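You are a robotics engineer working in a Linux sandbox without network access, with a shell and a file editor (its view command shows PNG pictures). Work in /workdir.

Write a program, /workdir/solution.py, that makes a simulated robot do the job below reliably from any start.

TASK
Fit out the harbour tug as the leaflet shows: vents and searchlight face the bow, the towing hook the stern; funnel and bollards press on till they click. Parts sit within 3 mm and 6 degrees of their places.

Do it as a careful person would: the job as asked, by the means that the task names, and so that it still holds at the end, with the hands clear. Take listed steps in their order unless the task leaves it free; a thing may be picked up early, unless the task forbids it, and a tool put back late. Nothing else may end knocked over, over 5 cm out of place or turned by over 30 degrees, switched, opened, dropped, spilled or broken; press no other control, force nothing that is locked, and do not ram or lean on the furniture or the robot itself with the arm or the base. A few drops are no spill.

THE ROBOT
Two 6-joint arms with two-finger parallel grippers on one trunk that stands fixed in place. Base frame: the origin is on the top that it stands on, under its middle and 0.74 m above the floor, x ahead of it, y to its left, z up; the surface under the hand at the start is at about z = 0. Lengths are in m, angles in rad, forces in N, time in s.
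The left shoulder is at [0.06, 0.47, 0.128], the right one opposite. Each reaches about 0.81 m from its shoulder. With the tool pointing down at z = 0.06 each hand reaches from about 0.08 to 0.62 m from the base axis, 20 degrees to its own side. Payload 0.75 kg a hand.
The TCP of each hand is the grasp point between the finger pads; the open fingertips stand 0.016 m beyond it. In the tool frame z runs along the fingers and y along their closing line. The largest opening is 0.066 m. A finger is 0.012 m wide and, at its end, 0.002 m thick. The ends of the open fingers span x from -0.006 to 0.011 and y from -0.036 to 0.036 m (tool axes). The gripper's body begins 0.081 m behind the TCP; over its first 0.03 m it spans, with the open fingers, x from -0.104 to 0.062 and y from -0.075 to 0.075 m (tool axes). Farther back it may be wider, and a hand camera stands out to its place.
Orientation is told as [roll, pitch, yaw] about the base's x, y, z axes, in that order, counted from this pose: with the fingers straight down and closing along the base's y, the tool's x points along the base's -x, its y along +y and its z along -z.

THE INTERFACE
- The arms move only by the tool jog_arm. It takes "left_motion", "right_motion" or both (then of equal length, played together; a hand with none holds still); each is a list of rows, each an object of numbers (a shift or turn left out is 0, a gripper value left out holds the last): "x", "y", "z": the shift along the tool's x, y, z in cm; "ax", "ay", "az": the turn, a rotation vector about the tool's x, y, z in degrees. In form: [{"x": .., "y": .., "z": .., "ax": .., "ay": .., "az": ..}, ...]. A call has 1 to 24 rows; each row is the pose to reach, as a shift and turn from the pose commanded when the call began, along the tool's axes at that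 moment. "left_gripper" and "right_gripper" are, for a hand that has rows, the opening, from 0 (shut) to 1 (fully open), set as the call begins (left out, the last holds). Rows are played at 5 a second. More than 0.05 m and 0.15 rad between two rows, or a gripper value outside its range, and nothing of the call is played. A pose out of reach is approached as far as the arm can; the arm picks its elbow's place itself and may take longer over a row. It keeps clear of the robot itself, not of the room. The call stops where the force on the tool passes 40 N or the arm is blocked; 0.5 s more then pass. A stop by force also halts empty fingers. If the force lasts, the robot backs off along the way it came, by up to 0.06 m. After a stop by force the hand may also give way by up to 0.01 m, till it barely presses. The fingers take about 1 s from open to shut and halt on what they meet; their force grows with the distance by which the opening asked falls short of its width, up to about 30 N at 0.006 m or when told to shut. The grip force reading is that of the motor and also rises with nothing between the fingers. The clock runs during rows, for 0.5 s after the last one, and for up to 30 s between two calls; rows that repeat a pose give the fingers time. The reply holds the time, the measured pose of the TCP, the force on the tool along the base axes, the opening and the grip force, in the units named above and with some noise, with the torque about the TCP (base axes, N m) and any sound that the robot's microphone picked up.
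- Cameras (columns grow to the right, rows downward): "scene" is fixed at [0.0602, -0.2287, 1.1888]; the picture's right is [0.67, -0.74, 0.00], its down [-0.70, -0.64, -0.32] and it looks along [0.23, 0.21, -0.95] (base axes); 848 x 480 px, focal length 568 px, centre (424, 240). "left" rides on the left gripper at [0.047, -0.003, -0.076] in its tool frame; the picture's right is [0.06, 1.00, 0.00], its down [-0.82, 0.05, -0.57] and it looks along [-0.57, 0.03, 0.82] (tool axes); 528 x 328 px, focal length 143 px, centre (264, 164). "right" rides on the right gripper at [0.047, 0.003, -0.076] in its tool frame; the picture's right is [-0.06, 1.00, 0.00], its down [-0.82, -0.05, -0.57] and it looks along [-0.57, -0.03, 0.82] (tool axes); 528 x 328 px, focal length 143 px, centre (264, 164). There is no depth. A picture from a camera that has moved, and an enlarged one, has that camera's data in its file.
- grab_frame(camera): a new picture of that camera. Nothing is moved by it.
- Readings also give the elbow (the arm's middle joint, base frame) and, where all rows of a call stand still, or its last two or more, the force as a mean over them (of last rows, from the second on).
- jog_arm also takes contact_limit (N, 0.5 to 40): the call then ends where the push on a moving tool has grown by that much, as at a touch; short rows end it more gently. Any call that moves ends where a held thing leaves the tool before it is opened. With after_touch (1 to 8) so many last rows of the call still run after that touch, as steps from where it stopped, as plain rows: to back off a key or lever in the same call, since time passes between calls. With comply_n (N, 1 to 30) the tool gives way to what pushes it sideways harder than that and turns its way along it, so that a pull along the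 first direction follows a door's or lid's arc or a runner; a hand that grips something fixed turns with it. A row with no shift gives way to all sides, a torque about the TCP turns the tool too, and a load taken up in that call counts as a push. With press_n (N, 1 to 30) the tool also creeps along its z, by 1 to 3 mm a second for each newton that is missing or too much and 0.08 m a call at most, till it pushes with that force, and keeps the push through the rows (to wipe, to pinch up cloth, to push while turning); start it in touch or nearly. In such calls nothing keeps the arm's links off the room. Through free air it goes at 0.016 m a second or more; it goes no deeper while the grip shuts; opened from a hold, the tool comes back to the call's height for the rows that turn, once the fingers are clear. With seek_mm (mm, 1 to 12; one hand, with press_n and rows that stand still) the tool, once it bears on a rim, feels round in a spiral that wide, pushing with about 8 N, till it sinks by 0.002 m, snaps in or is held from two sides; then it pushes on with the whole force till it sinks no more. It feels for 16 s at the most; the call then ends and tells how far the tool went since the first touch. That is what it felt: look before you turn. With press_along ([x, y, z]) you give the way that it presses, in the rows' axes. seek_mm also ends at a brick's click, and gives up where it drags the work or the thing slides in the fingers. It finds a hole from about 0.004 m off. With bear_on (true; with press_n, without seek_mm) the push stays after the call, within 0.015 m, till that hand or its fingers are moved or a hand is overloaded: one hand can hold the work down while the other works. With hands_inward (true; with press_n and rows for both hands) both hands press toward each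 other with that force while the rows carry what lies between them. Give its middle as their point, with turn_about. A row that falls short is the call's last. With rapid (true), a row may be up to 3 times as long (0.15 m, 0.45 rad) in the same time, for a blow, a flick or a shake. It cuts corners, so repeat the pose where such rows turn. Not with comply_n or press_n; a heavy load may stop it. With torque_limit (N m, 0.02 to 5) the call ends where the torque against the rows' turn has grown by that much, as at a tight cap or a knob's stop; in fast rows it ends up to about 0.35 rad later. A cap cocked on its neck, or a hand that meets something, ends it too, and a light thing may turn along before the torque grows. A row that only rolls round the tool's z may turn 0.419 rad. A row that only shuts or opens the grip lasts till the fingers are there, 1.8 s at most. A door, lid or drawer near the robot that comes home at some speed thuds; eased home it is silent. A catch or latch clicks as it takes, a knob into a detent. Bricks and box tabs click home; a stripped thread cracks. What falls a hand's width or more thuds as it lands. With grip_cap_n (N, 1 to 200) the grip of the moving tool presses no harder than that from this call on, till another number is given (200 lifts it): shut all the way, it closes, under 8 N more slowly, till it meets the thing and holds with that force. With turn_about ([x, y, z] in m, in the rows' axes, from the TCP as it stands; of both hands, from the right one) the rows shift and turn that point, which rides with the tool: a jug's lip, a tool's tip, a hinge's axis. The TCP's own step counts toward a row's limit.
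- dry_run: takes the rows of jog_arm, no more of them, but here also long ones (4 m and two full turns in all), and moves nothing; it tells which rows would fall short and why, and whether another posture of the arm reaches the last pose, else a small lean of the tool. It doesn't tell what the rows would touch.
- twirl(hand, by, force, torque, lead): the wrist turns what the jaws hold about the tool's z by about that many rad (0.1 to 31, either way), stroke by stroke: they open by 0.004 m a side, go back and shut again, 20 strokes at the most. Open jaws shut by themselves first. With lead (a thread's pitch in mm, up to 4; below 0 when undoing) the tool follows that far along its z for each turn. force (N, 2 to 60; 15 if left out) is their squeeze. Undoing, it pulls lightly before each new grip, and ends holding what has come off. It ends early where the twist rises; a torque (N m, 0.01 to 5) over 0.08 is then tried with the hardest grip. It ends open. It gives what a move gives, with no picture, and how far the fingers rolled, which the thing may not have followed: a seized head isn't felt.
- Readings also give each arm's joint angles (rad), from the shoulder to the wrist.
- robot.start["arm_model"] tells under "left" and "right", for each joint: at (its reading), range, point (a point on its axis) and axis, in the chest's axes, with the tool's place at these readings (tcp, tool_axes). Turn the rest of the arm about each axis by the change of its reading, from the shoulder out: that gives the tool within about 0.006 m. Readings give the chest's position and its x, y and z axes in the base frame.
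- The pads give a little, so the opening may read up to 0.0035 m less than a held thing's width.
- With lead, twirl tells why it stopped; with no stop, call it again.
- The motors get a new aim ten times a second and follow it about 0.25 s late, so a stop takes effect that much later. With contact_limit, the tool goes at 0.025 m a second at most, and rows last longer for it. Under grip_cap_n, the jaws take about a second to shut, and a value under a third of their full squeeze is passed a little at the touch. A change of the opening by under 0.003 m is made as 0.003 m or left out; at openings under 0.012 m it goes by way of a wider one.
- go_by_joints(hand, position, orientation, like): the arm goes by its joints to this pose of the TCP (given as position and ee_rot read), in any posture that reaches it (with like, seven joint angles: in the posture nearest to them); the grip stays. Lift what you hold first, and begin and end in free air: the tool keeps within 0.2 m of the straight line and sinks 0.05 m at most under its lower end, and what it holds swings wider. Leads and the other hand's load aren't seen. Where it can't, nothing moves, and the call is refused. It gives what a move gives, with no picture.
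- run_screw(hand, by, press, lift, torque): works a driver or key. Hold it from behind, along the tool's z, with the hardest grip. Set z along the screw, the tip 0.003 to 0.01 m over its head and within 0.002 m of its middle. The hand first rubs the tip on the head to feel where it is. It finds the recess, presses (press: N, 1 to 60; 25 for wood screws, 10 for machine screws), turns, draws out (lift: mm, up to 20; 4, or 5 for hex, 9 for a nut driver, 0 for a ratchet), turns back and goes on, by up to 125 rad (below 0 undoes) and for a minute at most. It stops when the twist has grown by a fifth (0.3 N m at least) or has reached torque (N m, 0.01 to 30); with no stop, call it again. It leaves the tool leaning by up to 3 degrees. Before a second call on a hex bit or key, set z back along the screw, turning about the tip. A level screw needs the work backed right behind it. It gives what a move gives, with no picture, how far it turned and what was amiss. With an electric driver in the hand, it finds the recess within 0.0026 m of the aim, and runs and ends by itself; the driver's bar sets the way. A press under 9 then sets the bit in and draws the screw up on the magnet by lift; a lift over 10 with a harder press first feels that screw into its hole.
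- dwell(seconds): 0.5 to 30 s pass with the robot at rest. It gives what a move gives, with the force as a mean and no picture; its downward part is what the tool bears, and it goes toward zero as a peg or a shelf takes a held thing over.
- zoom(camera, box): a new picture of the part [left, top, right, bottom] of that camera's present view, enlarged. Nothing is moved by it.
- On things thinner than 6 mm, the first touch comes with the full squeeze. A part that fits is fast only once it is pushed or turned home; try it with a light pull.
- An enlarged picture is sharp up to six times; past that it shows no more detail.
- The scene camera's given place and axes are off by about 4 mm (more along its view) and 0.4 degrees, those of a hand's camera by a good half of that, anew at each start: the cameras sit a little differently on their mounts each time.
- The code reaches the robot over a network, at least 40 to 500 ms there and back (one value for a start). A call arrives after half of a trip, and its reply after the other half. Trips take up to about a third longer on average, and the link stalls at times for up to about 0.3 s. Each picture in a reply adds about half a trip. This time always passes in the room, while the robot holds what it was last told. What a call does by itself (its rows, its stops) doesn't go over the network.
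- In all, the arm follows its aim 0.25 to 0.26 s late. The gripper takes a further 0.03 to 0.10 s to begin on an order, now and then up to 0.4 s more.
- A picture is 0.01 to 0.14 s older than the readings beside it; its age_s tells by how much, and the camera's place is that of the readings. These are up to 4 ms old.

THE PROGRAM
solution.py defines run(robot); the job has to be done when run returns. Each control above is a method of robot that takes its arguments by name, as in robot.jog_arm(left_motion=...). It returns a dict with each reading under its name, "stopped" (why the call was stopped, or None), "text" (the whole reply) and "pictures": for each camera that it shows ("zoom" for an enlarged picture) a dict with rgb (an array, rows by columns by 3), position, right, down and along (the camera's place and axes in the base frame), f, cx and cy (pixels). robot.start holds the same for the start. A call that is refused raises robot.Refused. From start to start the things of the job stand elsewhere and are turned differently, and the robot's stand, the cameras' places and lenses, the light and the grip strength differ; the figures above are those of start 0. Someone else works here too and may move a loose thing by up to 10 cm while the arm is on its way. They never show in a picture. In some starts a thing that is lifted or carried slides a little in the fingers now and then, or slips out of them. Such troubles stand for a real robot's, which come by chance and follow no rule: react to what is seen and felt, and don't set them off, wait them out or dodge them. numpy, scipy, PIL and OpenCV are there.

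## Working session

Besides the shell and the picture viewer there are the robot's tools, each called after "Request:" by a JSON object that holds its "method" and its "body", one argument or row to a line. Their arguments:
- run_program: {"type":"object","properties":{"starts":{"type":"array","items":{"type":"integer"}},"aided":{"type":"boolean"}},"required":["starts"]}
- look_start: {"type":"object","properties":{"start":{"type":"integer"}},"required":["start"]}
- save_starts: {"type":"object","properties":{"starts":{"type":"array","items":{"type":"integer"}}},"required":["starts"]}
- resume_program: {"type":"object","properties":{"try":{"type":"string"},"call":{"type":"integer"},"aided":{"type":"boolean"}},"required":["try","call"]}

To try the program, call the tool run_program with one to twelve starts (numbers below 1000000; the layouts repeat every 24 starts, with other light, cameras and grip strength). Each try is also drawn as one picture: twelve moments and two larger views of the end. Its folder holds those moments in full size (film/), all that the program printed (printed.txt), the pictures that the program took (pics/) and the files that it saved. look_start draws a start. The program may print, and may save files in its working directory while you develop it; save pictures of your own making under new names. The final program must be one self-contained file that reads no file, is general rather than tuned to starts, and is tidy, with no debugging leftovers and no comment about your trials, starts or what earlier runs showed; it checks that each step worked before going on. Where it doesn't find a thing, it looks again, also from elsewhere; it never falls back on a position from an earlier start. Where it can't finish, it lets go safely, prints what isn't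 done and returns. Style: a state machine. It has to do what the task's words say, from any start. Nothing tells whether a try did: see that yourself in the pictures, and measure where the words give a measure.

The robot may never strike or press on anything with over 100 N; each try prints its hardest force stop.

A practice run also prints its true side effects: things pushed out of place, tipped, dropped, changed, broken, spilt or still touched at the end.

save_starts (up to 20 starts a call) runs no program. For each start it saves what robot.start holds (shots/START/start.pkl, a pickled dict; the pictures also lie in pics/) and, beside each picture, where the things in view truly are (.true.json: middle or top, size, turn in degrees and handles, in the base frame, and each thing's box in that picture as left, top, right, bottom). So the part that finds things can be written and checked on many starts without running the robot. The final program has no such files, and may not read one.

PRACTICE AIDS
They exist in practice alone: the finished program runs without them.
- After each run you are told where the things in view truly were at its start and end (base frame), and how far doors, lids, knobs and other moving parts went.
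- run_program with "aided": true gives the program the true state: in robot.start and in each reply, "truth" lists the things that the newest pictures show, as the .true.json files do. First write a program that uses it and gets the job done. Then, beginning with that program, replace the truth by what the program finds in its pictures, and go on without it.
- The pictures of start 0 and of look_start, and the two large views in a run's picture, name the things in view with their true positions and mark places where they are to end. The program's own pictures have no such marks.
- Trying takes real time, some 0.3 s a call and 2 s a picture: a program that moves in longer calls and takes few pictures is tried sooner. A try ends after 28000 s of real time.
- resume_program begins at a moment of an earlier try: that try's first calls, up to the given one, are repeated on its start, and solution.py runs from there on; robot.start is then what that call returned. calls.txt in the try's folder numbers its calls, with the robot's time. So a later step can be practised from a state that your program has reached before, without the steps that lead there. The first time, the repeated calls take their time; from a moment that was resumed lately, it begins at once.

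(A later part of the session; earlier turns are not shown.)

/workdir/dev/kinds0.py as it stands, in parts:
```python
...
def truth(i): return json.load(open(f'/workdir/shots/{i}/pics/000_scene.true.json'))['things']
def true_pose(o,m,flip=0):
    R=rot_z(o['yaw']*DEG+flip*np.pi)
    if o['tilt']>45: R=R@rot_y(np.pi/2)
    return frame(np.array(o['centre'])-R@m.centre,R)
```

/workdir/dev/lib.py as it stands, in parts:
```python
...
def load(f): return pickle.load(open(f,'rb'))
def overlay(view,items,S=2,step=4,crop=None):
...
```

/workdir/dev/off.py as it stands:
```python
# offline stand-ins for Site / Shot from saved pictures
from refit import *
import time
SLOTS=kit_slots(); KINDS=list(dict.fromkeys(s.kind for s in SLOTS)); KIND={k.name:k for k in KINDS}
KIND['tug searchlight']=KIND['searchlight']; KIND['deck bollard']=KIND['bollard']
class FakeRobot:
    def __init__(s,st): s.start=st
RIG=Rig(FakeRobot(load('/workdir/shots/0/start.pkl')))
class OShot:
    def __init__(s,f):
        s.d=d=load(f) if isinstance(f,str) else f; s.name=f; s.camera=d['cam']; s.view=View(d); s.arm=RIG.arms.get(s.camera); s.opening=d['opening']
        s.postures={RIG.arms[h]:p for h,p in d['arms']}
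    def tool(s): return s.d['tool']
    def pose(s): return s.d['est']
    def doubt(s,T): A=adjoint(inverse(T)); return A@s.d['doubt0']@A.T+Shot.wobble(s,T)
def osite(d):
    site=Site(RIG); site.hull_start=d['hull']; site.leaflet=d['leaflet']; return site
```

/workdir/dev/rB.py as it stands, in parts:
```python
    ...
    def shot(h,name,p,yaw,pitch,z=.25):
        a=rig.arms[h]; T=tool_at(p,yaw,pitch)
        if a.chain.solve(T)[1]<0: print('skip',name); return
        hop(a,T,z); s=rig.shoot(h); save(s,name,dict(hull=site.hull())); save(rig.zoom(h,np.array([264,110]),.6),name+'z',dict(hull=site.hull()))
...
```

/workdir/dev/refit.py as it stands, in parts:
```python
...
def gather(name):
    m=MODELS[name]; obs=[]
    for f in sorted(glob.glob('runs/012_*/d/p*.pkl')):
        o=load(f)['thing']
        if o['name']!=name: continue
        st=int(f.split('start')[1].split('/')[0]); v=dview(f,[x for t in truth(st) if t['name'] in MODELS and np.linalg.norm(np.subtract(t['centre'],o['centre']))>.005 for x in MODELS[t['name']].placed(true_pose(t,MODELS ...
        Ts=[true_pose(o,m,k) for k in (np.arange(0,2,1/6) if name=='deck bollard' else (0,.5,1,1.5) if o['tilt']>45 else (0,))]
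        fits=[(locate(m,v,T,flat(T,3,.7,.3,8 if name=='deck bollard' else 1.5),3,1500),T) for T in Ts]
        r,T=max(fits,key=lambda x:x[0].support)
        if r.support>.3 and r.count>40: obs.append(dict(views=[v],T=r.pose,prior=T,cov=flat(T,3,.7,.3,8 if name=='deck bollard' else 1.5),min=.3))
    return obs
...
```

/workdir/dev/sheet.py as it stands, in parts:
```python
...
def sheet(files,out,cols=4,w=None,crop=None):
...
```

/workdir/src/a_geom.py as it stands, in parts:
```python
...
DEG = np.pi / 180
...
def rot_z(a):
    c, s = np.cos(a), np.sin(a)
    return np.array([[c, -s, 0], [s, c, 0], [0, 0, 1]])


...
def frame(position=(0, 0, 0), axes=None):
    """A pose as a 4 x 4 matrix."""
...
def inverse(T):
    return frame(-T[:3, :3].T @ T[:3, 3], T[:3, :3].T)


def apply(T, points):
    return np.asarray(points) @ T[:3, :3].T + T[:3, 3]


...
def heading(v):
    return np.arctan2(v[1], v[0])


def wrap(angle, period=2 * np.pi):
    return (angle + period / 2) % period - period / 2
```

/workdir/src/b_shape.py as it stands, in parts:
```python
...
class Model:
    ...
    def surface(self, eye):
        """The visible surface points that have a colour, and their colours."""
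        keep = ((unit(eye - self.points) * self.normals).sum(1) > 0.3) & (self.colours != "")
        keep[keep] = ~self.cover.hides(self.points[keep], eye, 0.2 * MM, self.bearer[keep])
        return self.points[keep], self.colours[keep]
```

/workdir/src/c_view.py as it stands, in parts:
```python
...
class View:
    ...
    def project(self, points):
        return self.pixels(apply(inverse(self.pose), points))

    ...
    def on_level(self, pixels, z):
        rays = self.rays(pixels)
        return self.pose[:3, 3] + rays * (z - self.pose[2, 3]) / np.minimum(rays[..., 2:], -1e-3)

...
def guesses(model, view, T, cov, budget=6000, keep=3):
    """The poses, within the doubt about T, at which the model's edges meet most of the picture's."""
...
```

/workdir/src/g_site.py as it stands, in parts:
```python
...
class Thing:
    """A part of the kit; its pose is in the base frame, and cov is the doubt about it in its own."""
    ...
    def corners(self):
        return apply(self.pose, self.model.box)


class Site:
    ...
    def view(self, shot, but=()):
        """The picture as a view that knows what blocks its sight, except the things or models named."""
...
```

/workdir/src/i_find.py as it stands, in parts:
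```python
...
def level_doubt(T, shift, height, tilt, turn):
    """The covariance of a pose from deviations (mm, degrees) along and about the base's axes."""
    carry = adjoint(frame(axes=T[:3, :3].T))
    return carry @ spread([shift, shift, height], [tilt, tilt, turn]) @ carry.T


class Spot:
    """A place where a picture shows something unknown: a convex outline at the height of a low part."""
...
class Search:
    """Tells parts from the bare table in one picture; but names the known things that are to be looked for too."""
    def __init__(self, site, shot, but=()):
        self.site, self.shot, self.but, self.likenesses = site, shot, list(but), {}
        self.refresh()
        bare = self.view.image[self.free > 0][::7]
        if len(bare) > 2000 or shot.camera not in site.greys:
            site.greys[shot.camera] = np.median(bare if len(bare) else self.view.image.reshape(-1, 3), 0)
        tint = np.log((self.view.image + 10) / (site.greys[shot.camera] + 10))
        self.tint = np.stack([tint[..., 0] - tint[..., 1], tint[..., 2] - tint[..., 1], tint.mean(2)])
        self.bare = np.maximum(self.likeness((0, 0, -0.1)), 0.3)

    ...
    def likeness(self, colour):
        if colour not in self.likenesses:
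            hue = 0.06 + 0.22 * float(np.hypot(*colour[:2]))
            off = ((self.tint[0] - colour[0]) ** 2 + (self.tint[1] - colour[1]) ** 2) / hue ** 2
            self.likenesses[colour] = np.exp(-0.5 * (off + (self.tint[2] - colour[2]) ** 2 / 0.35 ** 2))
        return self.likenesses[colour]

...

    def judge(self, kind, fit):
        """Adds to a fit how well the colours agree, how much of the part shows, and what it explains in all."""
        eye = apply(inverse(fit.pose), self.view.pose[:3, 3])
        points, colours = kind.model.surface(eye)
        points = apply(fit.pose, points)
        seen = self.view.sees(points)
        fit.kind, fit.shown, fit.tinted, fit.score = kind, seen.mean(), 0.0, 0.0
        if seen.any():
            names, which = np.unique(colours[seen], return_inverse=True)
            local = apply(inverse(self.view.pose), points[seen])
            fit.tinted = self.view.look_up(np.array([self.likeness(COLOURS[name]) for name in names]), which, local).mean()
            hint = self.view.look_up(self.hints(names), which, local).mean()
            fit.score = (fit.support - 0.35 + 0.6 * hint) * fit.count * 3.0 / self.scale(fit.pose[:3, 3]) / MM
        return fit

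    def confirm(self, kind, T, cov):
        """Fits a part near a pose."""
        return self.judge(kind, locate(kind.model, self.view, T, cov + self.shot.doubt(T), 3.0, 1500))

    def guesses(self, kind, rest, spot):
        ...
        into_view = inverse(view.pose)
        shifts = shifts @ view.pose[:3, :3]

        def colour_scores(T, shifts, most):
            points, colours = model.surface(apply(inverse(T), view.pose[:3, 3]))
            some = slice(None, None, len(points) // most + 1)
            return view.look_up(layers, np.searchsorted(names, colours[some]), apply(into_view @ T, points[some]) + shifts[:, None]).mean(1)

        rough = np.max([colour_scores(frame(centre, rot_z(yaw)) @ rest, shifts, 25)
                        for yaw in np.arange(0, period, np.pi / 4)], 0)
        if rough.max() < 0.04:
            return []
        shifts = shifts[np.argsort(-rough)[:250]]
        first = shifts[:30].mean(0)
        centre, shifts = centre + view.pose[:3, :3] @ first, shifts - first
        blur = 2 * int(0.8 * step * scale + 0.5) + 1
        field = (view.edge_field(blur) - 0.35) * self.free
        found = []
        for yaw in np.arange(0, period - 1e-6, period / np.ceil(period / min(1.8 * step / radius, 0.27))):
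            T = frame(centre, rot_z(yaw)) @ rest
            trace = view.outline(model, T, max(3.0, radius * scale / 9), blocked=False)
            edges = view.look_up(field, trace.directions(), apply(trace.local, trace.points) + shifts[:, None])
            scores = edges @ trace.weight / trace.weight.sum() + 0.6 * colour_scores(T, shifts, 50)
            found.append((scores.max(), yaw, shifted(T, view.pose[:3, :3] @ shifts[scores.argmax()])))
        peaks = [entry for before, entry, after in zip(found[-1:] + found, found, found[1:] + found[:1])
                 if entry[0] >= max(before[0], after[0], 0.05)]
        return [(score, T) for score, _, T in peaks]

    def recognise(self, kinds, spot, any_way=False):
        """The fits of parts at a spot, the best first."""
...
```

```bash
cd /workdir && cat > dev/i3.py <<'E'
from off import *
import collections
R=collections.defaultdict(list); bad=[]
for f in sorted(glob.glob('runs/012_*/d/p*.pkl')):
    sh=OShot(f); o=sh.d['thing']; kind=KIND[o['name']]; st=int(f.split('start')[1].split('/')[0])
    if sys.argv[1:] and not any(a in kind.name for a in sys.argv[1:]): continue
    site=osite(sh.d); site.things=[Thing(KIND[t['name']],true_pose(t,KIND[t['name']].model),None) for t in truth(st) if t['name'] in KIND and np.linalg.norm(np.subtract(t['centre'],o['centre']))>.005]
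    S=Search(site,sh); c=np.array(o['centre']); sp=Spot(c+np.array([[.004,0,0],[-.004,0,0]])); fits=S.recognise([kind],sp)
    if not fits: R[kind.name].append('none'); bad.append(sh.view.rgb[...,::-1]); continue
    b=fits[0]; ax=2 if kind.clicks else 0; per=np.pi if kind.turns==2 else 2*np.pi
    dy=lambda x,y:abs(wrap(heading(x.pose[:3,ax])-y,per))
    alt=next((x for x in fits if dy(x,heading(b.pose[:3,ax]))>.5),None); e=dy(b,o['yaw']*DEG)/DEG
    if o['yaw']==0: e=0
    ok=e<10 and np.linalg.norm(apply(b.pose,kind.model.centre)-c)<.006
    R[kind.name].append(f"{'' if ok else '!'}{'T' if f.endswith('_0.pkl') and S.view.pose[2,3]>0 else ''}{b.support*10:.0f}/{b.tinted*10:.0f}/{(b.score-(alt.score if alt else 0))/b.score*100:.0f}")
    if not ok or b.support<.45: bad.append(overlay(S.view,[(kind.model,b.pose)],1,5,(328,328)))
for k,v in R.items(): print(k,' '.join(v))
if bad: sheet([np.ascontiguousarray(b) for b in bad[:32]],'t1.png',8,220)
E
time python3 dev/i3.py
```

```text
ballast weight none none none none !T9/9/100 none !8/6/100 !8/7/100 T9/6/100 7/5/100 none none 8/8/100 none 8/6/100
drive motor none none 8/3/100 T9/6/100 none 6/5/100 7/5/100 T8/5/108 none 6/5/100 8/4/100 T7/6/100 6/4/100 none 7/5/100
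battery pack T9/8/100 8/7/100 none !T9/4/100 !9/5/100 !7/7/100 T9/6/100 7/5/100 7/6/100 T8/8/100 8/4/100 6/6/100
radio receiver T9/6/100 8/7/100 none !T9/7/100 !7/5/100 !8/6/100 !8/6/100 T8/5/100 8/5/100 8/4/100 none T9/8/100 7/6/100
engine casing T8/6/33 7/6/45 8/4/36 !8/5/45 T8/8/29 !8/5/33 !8/3/46 8/5/36 T9/6/33 8/3/98 8/4/44 T8/3/34 8/3/41 none
cowl vent T8/7/70 none none 7/6/59 T8/6/64 8/4/75 7/8/50 6/3/100 !T7/1/100 !7/5/100 !8/3/100 !T7/1/100 !8/5/65 !7/5/100 !7/3/100 T8/5/64 7/3/100 7/7/100 7/6/59 T8/6/79 none 7/6/100 7/6/100 T7/9/100 none 7/4/100 7/8/42
deckhouse T9/8/100 7/6/100 8/6/57 !T8/3/69 T9/6/100 8/5/62 8/8/48 9/8/100 T9/8/100 8/4/100 8/7/100 8/7/58
wheelhouse none none none !T9/6/52 !8/4/34 !7/3/58 !8/5/50 T8/7/64 8/5/47 7/3/62 7/6/53 T9/7/69 7/5/46 7/3/55 7/4/49
wheelhouse roof T9/9/71 8/8/40 8/8/40 !T7/8/3 !7/8/15 !7/8/18 !7/8/52 T9/9/66 4/8/81 !7/8/45 T9/9/59 7/8/64 9/8/43 8/9/67
searchlight T9/5/21 6/7/22 7/4/33 7/3/48 none none none !7/5/29 T9/5/24 !8/6/24 7/4/35 !6/6/32 T8/5/23 7/5/18 7/5/45 6/4/36
mast T8/3/100 !4/2/100 7/5/21 !T7/7/100 !5/4/51 !5/4/168 T8/7/100 !3/6/63 none none none !4/5/68 !4/5/100 none
anchor winch T8/4/100 7/4/100 7/5/100 7/5/100 !T8/5/100 !7/4/100 !7/4/100 !7/5/100 T7/4/100 7/6/100 7/5/100 7/4/100 T7/6/100 6/5/100 6/4/100
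towing post none 7/5/29 7/3/100 T9/4/100 !8/3/100 6/5/31 7/5/100 T9/6/100 7/3/42 6/5/33 6/3/41 T9/6/100 7/5/24 7/6/33
lifeboat T9/10/100 9/7/100 !8/8/100 9/8/100 !T9/10/100 !9/8/100 !9/8/100 !8/8/100 T9/9/100 8/6/100 9/9/100 9/8/100 T9/10/100 9/7/100 8/8/100 8/7/100
funnel none T9/6/100 9/5/100 9/6/100 none T8/8/100 9/5/100 9/6/100 9/6/100 T8/8/100 9/6/100 9/6/100 8/5/100
bollard T7/5/58 !7/4/9 7/4/16 7/3/72 T5/7/56 6/4/18 6/4/22 T6/7/60 6/6/10 7/3/21 6/5/58 T6/6/31 6/4/10 6/4/19 7/8/14 T6/7/29 7/4/45 7/5/2
real	0m43.817s
user	1m3.835s
sys	0m1.782s
```

View /workdir/t1.png

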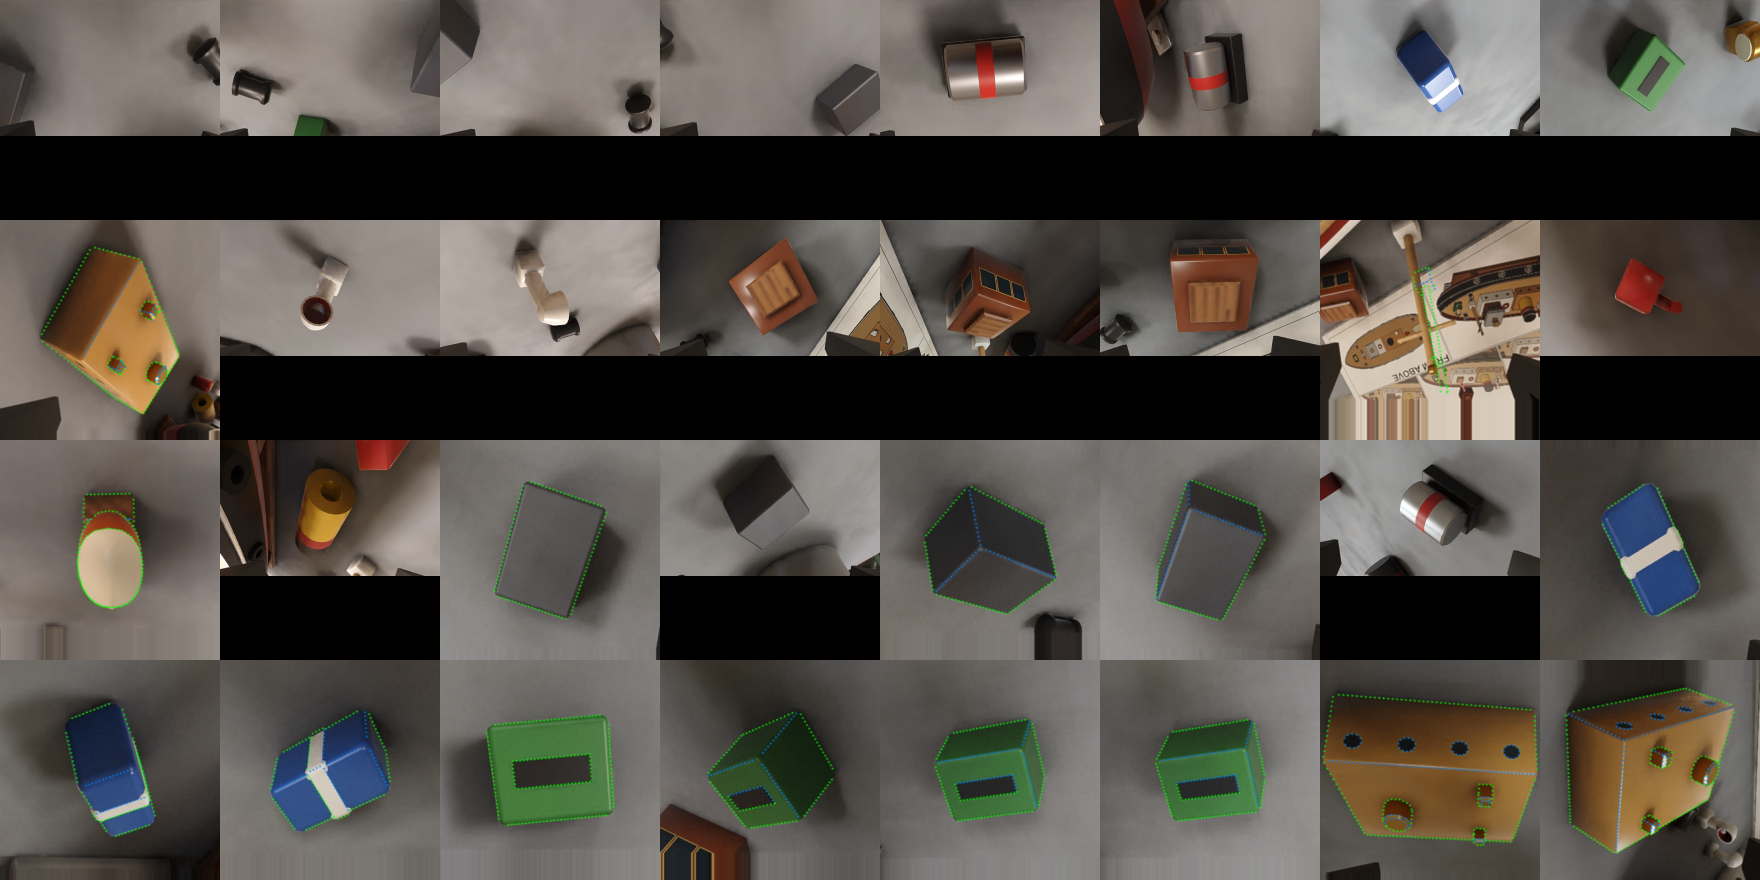

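```bash
cd /workdir && cat > dev/i4.py <<'E'
from off import *
for f in sorted(glob.glob('runs/012_*/d/p*.pkl')):
    sh=OShot(f); o=sh.d['thing']; kind=KIND[o['name']]; st=int(f.split('start')[1].split('/')[0])
    site=osite(sh.d); site.things=[Thing(KIND[t['name']],true_pose(t,KIND[t['name']].model),None) for t in truth(st) if t['name'] in KIND and np.linalg.norm(np.subtract(t['centre'],o['centre']))>.005]
    S=Search(site,sh); c=np.array(o['centre']); sp=Spot(c+np.array([[.004,0,0],[-.004,0,0]]))
    if S.guesses(kind,kind.usual[0],sp): continue
    T=true_pose(o,kind.model); b=S.confirm(kind,T,level_doubt(T,3,.5,.3,2))
    P,C=kind.model.surface(apply(inverse(b.pose),S.view.pose[:3,3])); at=np.clip(S.view.project(apply(b.pose,P)).astype(int),0,S.view.shape-1)
    print(f[9:],kind.name,round(b.support,2),'free',S.free[at[:,1],at[:,0]].mean().round(2),S.free.mean().round(2),site.greys[sh.camera].round(),[(str(n),np.median(S.tint[:,at[C==n,1],at[C==n,0]],1).round(2).tolist()) for n in set(C)][:2])
E
python3 dev/i4.py | cut -c1-230
```

```text
start10/d/p00_0.pkl ballast weight 0.0 free 1.0 0.96 [127. 118. 112.] [('lead', [-0.009999999776482582, 0.0, 0.07000000029802322])]
start10/d/p00_1.pkl ballast weight 0.1 free 0.94 0.95 [139. 129. 122.] [('lead', [-0.009999999776482582, 0.0, 0.09000000357627869])]
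start10/d/p00_2.pkl ballast weight 0.0 free 1.0 0.98 [145. 136. 130.] [('lead', [-0.0, 0.0, 0.019999999552965164])]
start10/d/p00_3.pkl ballast weight 0.0 free 1.0 0.97 [136. 127. 122.] [('lead', [-0.0, 0.0, 0.009999999776482582])]
start10/d/p01_0.pkl drive motor 0.84 free 1.0 0.96 [140. 129. 123.] [('steel', [0.05000000074505806, -0.05999999865889549, -0.4000000059604645])]
start10/d/p01_1.pkl drive motor 0.67 free 1.0 0.71 [124. 113. 106.] [('black', [0.009999999776482582, 0.009999999776482582, -1.2599999904632568]), ('steel', [0.0, -0.009999999776482582, -0.1899999976158142])]
start10/d/p02_2.pkl battery pack 0.8 free 1.0 0.97 [168. 170. 169.] [('white', [0.009999999776482582, 0.0, 0.38999998569488525]), ('blue', [-0.10000000149011612, 0.20000000298023224, 0.11999999731779099])]
start10/d/p03_2.pkl radio receiver 0.79 free 1.0 0.92 [128. 134. 125.] [('black', [0.09000000357627869, 0.019999999552965164, -0.44999998807907104]), ('green', [-0.25, -0.28999999165534973, -1.2400000095367432])]
start10/d/p05_1.pkl cowl vent 0.78 free 1.0 0.96 [150. 142. 136.] [('white', [0.05000000074505806, -0.05000000074505806, -0.17000000178813934])]
start10/d/p05_2.pkl cowl vent 0.6 free 1.0 0.91 [169. 160. 154.] [('white', [0.10000000149011612, -0.10000000149011612, -0.23999999463558197])]
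start10/d/p08_0.pkl wheelhouse 0.82 free 1.0 0.87 [83. 67. 58.] [('brown', [0.3700000047683716, -0.23000000417232513, -0.05000000074505806]), ('wood', [0.20000000298023224, -0.33000001311302185, 0.25999999046325684])]
start10/d/p08_1.pkl wheelhouse 0.68 free 0.95 0.78 [67. 57. 49.] [('brown', [0.1599999964237213, -0.10000000149011612, -0.2199999988079071]), ('wood', [0.23999999463558197, -0.3400000035762787, 0.33000001311302185])]
start10/d/p08_2.pkl wheelhouse 0.74 free 1.0 0.89 [94. 76. 59.] [('brown', [0.3700000047683716, -0.17000000178813934, -0.18000000715255737]), ('wood', [0.20000000298023224, -0.23000000417232513, 0.10999999940395355])]
start10/d/p13_0.pkl towing post 0.8 free 1.0 1.0 [67. 54. 46.] [('red', [1.0299999713897705, -0.05999999865889549, -0.17000000178813934])]
start10/d/p15_0.pkl funnel 0.82 free 1.0 0.62 [91. 72. 55.] [('yellow', [0.17000000178813934, -0.7400000095367432, -0.14000000059604645]), ('red', [0.6600000262260437, 0.009999999776482582, -0.029999999329447746])]
start2/d/p00_1.pkl ballast weight 0.63 free 1.0 0.91 [132. 129. 125.] [('lead', [0.009999999776482582, 0.019999999552965164, -0.17000000178813934])]
start2/d/p01_1.pkl drive motor 0.65 free 1.0 0.89 [133. 132. 129.] [('black', [0.03999999910593033, -0.029999999329447746, -1.7100000381469727]), ('steel', [0.019999999552965164, -0.019999999552965164, -0.46000000834465027])]
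start2/d/p10_0.pkl searchlight 0.0 free 0.0 0.0 [58. 52. 45.] [('brass', [-0.0, -0.0, 0.10000000149011612])]
start2/d/p10_1.pkl searchlight 0.0 free 0.0 0.0 [68. 61. 54.] [('brass', [0.009999999776482582, -0.019999999552965164, -0.07000000029802322])]
start2/d/p10_2.pkl searchlight 0.0 free 0.0 0.0 [58. 52. 45.] [('brass', [0.009999999776482582, -0.019999999552965164, -0.05999999865889549])]
start2/d/p15_3.pkl funnel 0.85 free 1.0 0.88 [128. 123. 120.] [('yellow', [0.20000000298023224, -0.9700000286102295, -0.4399999976158142]), ('red', [0.9300000071525574, -0.07000000029802322, -0.8799999952316284])]
start4/d/p00_2.pkl ballast weight 0.66 free 1.0 0.92 [99. 91. 83.] [('lead', [0.0, 0.019999999552965164, -0.009999999776482582])]
start4/d/p01_1.pkl drive motor 0.61 free 1.0 0.93 [123. 116. 108.] [('black', [0.05000000074505806, -0.029999999329447746, -2.0199999809265137]), ('steel', [0.05000000074505806, -0.07000000029802322, -0.46000000834465027])]
start4/d/p03_3.pkl radio receiver 0.68 free 1.0 0.99 [136. 128. 118.] [('black', [0.029999999329447746, -0.0, -0.07999999821186066]), ('green', [-0.25, -0.28999999165534973, -0.8500000238418579])]
start4/d/p10_2.pkl mast 0.69 free 0.91 0.59 [150. 139. 130.] [('brass', [0.23999999463558197, -0.5799999833106995, -0.6800000071525574]), ('pine', [0.27000001072883606, -0.46000000834465027, -0.4399999976158142])]
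start4/d/p10_3.pkl mast 0.75 free 0.92 0.67 [127. 117. 109.] [('brass', [0.3100000023841858, -0.6800000071525574, -0.6200000047683716]), ('pine', [0.2800000011920929, -0.4699999988079071, -0.4300000071525574])]
start5/d/p00_0.pkl ballast weight 0.89 free 1.0 0.93 [110. 104.  98.] [('lead', [0.009999999776482582, 0.019999999552965164, -0.10000000149011612])]
start5/d/p00_2.pkl ballast weight 0.88 free 1.0 0.98 [145. 137. 131.] [('lead', [0.009999999776482582, 0.009999999776482582, -0.019999999552965164])]
start5/d/p01_2.pkl drive motor 0.63 free 1.0 0.98 [97. 91. 86.] [('black', [0.019999999552965164, -0.0, -1.2000000476837158]), ('steel', [0.029999999329447746, -0.03999999910593033, 0.07999999821186066])]
start5/d/p04_2.pkl engine casing 0.76 free 1.0 0.75 [95. 80. 51.] [('ochre', [0.20000000298023224, -0.23999999463558197, 0.1899999976158142]), ('brass', [0.28999999165534973, -0.5299999713897705, -0.1899999976158142])]
start5/d/p05_1.pkl cowl vent 0.56 free 1.0 0.9 [127. 120. 114.] [('white', [0.09000000357627869, -0.12999999523162842, -0.23000000417232513])]
start5/d/p06_1.pkl cowl vent 0.72 free 1.0 0.87 [140. 134. 130.] [('white', [0.07000000029802322, -0.07000000029802322, -0.3799999952316284])]
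start5/d/p11_0.pkl mast 0.75 free 1.0 0.92 [148. 140. 133.] [('brass', [0.36000001430511475, -0.8999999761581421, -0.6600000262260437]), ('pine', [0.14000000059604645, -0.25999999046325684, 0.15000000596046448])]
start5/d/p11_3.pkl mast 0.71 free 0.94 0.66 [155. 147. 140.] [('brass', [0.3499999940395355, -0.8600000143051147, -0.6800000071525574]), ('pine', [0.28999999165534973, -0.4399999976158142, -0.5])]
```

```bash
cd /workdir && python3 - <<'E'
s=open('/workdir/src/i_find.py').read()
s=s.replace('''        bare = self.view.image[self.free > 0][::7]
        if len(bare) > 2000 or shot.camera not in site.greys:
            site.greys[shot.camera] = np.median(bare if len(bare) else self.view.image.reshape(-1, 3), 0)
''','''        enough = self.free.mean() > 0.1
        if enough or shot.camera not in site.greys:
            pixels = self.view.image[(self.free > 0) | (not enough)][::7]
            dull = np.ptp(pixels, axis=1) / (pixels.mean(1) + 1)
            site.greys[shot.camera] = np.median(pixels[dull <= np.percentile(dull, 55)], 0)
''')
s=s.replace('''            hue = 0.06 + 0.22 * float(np.hypot(*colour[:2]))
            off = ((self.tint[0] - colour[0]) ** 2 + (self.tint[1] - colour[1]) ** 2) / hue ** 2
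            self.likenesses[colour] = np.exp(-0.5 * (off + (self.tint[2] - colour[2]) ** 2 / 0.35 ** 2))
''','''            (red, blue, light), depth = self.tint, float(np.hypot(*colour[:2]))
            share = np.clip((red * colour[0] + blue * colour[1]) / (depth ** 2 + 1e-6), 0.55, 1.2)
            off = ((red - share * colour[0]) ** 2 + (blue - share * colour[1]) ** 2) / (0.06 + 0.1 * depth) ** 2
            self.likenesses[colour] = np.exp(-0.5 * (off + (light - colour[2]) ** 2 / (0.4 + 0.4 * min(depth, 0.5)) ** 2))
''')
s=s.replace('''        def colour_scores(T, shifts, most):''','''        def colour_scores(layers, T, shifts, most):''')
s=s.replace('''        rough = np.max([colour_scores(frame(centre, rot_z(yaw)) @ rest, shifts, 25)
                        for yaw in np.arange(0, period, np.pi / 4)], 0)
        if rough.max() < 0.04:
''','''        inside = cv2.fillConvexPoly(np.zeros_like(self.free), cv2.convexHull(np.int32(view.project(spot.outline))), 1)
        likely = (layers + self.bare) * (inside & self.free)
        rough = np.max([colour_scores(likely, frame(centre, rot_z(yaw)) @ rest, shifts, 25)
                        for yaw in np.arange(0, period, np.pi / 4)], 0)
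        if rough.max() < 0.15:
''').replace("0.6 * colour_scores(T, shifts, 50)","0.6 * colour_scores(layers, T, shifts, 50)")
s=s.replace('''    def judge(self''','''    def spot_of(self, thing):
        return Spot(self.view.on_level(self.view.project(thing.corners()), 0.012))

    def judge(self''')
open('/workdir/src/i_find.py','w').write(s)
s=open('dev/i3.py').read()
s=s.replace("sp=Spot(c+np.array([[.004,0,0],[-.004,0,0]]))","sp=S.spot_of(Thing(kind,true_pose(o,kind.model),None))").replace("<.006","<.012")
s=s.replace("    if sys.argv[1:] and","    if 'start10/d/p00' in f or 'start2/d/p10' in f: continue\n    if sys.argv[1:] and")
open('dev/i3.py','w').write(s)
E
time python3 dev/i3.py
```

```text
drive motor T8/4/100 7/7/100 8/4/100 T9/6/100 7/4/100 6/6/100 7/5/100 T8/5/100 6/2/100 6/6/100 8/5/100 T7/6/100 6/5/100 6/6/100 7/5/100
battery pack T9/9/100 8/9/100 8/3/100 T9/9/100 8/8/100 7/8/100 T9/8/100 7/7/100 7/9/100 T8/9/100 8/6/100 6/7/100
radio receiver T9/9/100 8/9/100 8/5/100 T9/9/100 7/7/100 8/8/100 8/8/100 T8/8/100 8/7/100 8/7/100 7/3/100 T9/9/100 7/8/100
engine casing T8/8/28 7/8/35 8/6/30 8/7/58 T8/9/24 8/8/26 8/8/34 8/7/27 T9/9/25 8/6/66 8/6/33 T8/7/25 8/5/35 8/7/27
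cowl vent T8/8/100 8/4/100 6/3/100 7/7/57 T8/7/68 8/4/75 7/8/47 6/3/100 T7/3/100 6/4/82 8/4/100 T7/5/100 8/3/75 7/6/100 7/4/100 T8/7/55 7/2/100 7/8/100 7/6/53 T8/7/59 6/2/100 7/5/100 7/6/100 T7/10/100 7/3/100 7/4/100 7/9/44
deckhouse T9/9/100 7/6/59 8/7/100 T8/4/84 T9/9/100 8/6/100 8/9/48 9/9/100 T9/9/100 8/6/100 8/7/100 8/7/62
wheelhouse T8/7/57 7/5/31 7/7/51 T9/8/49 8/6/40 7/5/40 8/6/48 T8/8/58 8/6/46 7/5/61 7/7/62 T9/8/64 7/6/45 7/5/40 7/6/64
wheelhouse roof T9/9/73 8/9/41 8/9/41 !T7/8/3 !7/8/21 !7/8/17 7/8/50 T9/9/68 4/9/56 7/8/50 T9/9/62 7/8/62 9/8/43 8/9/62
searchlight T9/6/19 6/8/18 7/6/28 7/4/31 T8/7/17 8/7/20 7/7/29 6/8/27 T8/7/21 7/7/17 7/7/36 6/6/30
mast T8/7/100 7/6/16 6/9/100 T7/7/100 7/6/17 7/6/100 T8/8/100 !5/8/8 7/5/22 7/5/100 T8/8/100 !6/7/14 7/7/17 !8/4/7
anchor winch T8/6/100 7/6/100 7/6/100 7/7/100 T8/6/100 7/5/100 7/7/100 7/6/100 T7/6/100 7/7/100 7/6/100 7/5/100 T7/7/100 6/6/100 6/5/100
towing post T8/7/100 7/8/30 7/7/100 T9/7/100 8/6/31 6/8/30 7/7/27 T9/8/100 7/6/24 6/8/27 6/6/28 T9/8/100 8/7/24 8/8/29
lifeboat T9/10/100 9/9/100 8/9/100 9/9/100 T9/10/100 9/8/100 9/9/100 8/9/100 T9/10/100 8/7/100 9/9/100 9/9/100 T9/10/100 9/9/100 8/8/100 8/8/100
funnel T8/4/100 T9/7/100 9/7/100 9/8/100 8/5/100 T8/9/100 9/5/100 9/6/100 9/8/100 T8/9/100 9/7/100 9/8/100 8/6/100
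ballast weight T9/9/100 6/5/100 8/6/100 8/7/100 T9/9/100 7/4/100 7/4/100 T9/9/100 8/8/100 9/4/100 8/6/100
bollard T7/6/55 !7/4/10 7/5/17 7/4/64 T5/8/49 6/5/14 6/5/17 T6/7/56 6/7/10 7/4/14 6/5/61 T6/7/28 6/5/9 6/4/17 7/8/13 T6/7/24 7/4/44 6/6/1
real	0m52.401s
user	1m15.965s
sys	0m1.628s
```

```bash
cd /workdir && python3 dev/i3.py roof mast bollard >/dev/null; python3 - <<'E'
import json
for i in range(12):
    print(i,[(o['size'],o['centre'],o['yaw']) for o in json.load(open(f'/workdir/shots/{i}/pics/000_scene.true.json'))['things'] if 'roof' in o['name']])
E
```

```text
0 [([0.05, 0.054, 0.019], [0.331, -0.337, 0.01], 64.0)]
1 [([0.05, 0.054, 0.019], [0.179, -0.309, 0.01], 26.0)]
2 [([0.05, 0.054, 0.019], [0.211, -0.203, 0.01], 91.0)]
3 [([0.05, 0.054, 0.019], [0.254, -0.036, 0.01], 88.0)]
4 [([0.05, 0.054, 0.019], [0.582, -0.312, 0.01], 170.0)]
5 [([0.05, 0.054, 0.019], [0.434, -0.249, 0.01], 34.0)]
6 [([0.05, 0.054, 0.019], [-0.022, -0.203, 0.01], -76.0)]
7 [([0.05, 0.054, 0.019], [0.412, -0.036, 0.01], 115.0)]
8 [([0.05, 0.054, 0.019], [0.32, -0.336, 0.01], 136.0)]
9 [([0.05, 0.054, 0.019], [0.07, -0.236, 0.01], 145.0)]
10 [([0.05, 0.054, 0.019], [0.536, -0.248, 0.01], 172.0)]
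11 [([0.05, 0.054, 0.019], [-0.051, -0.285, 0.01], -112.0)]
```

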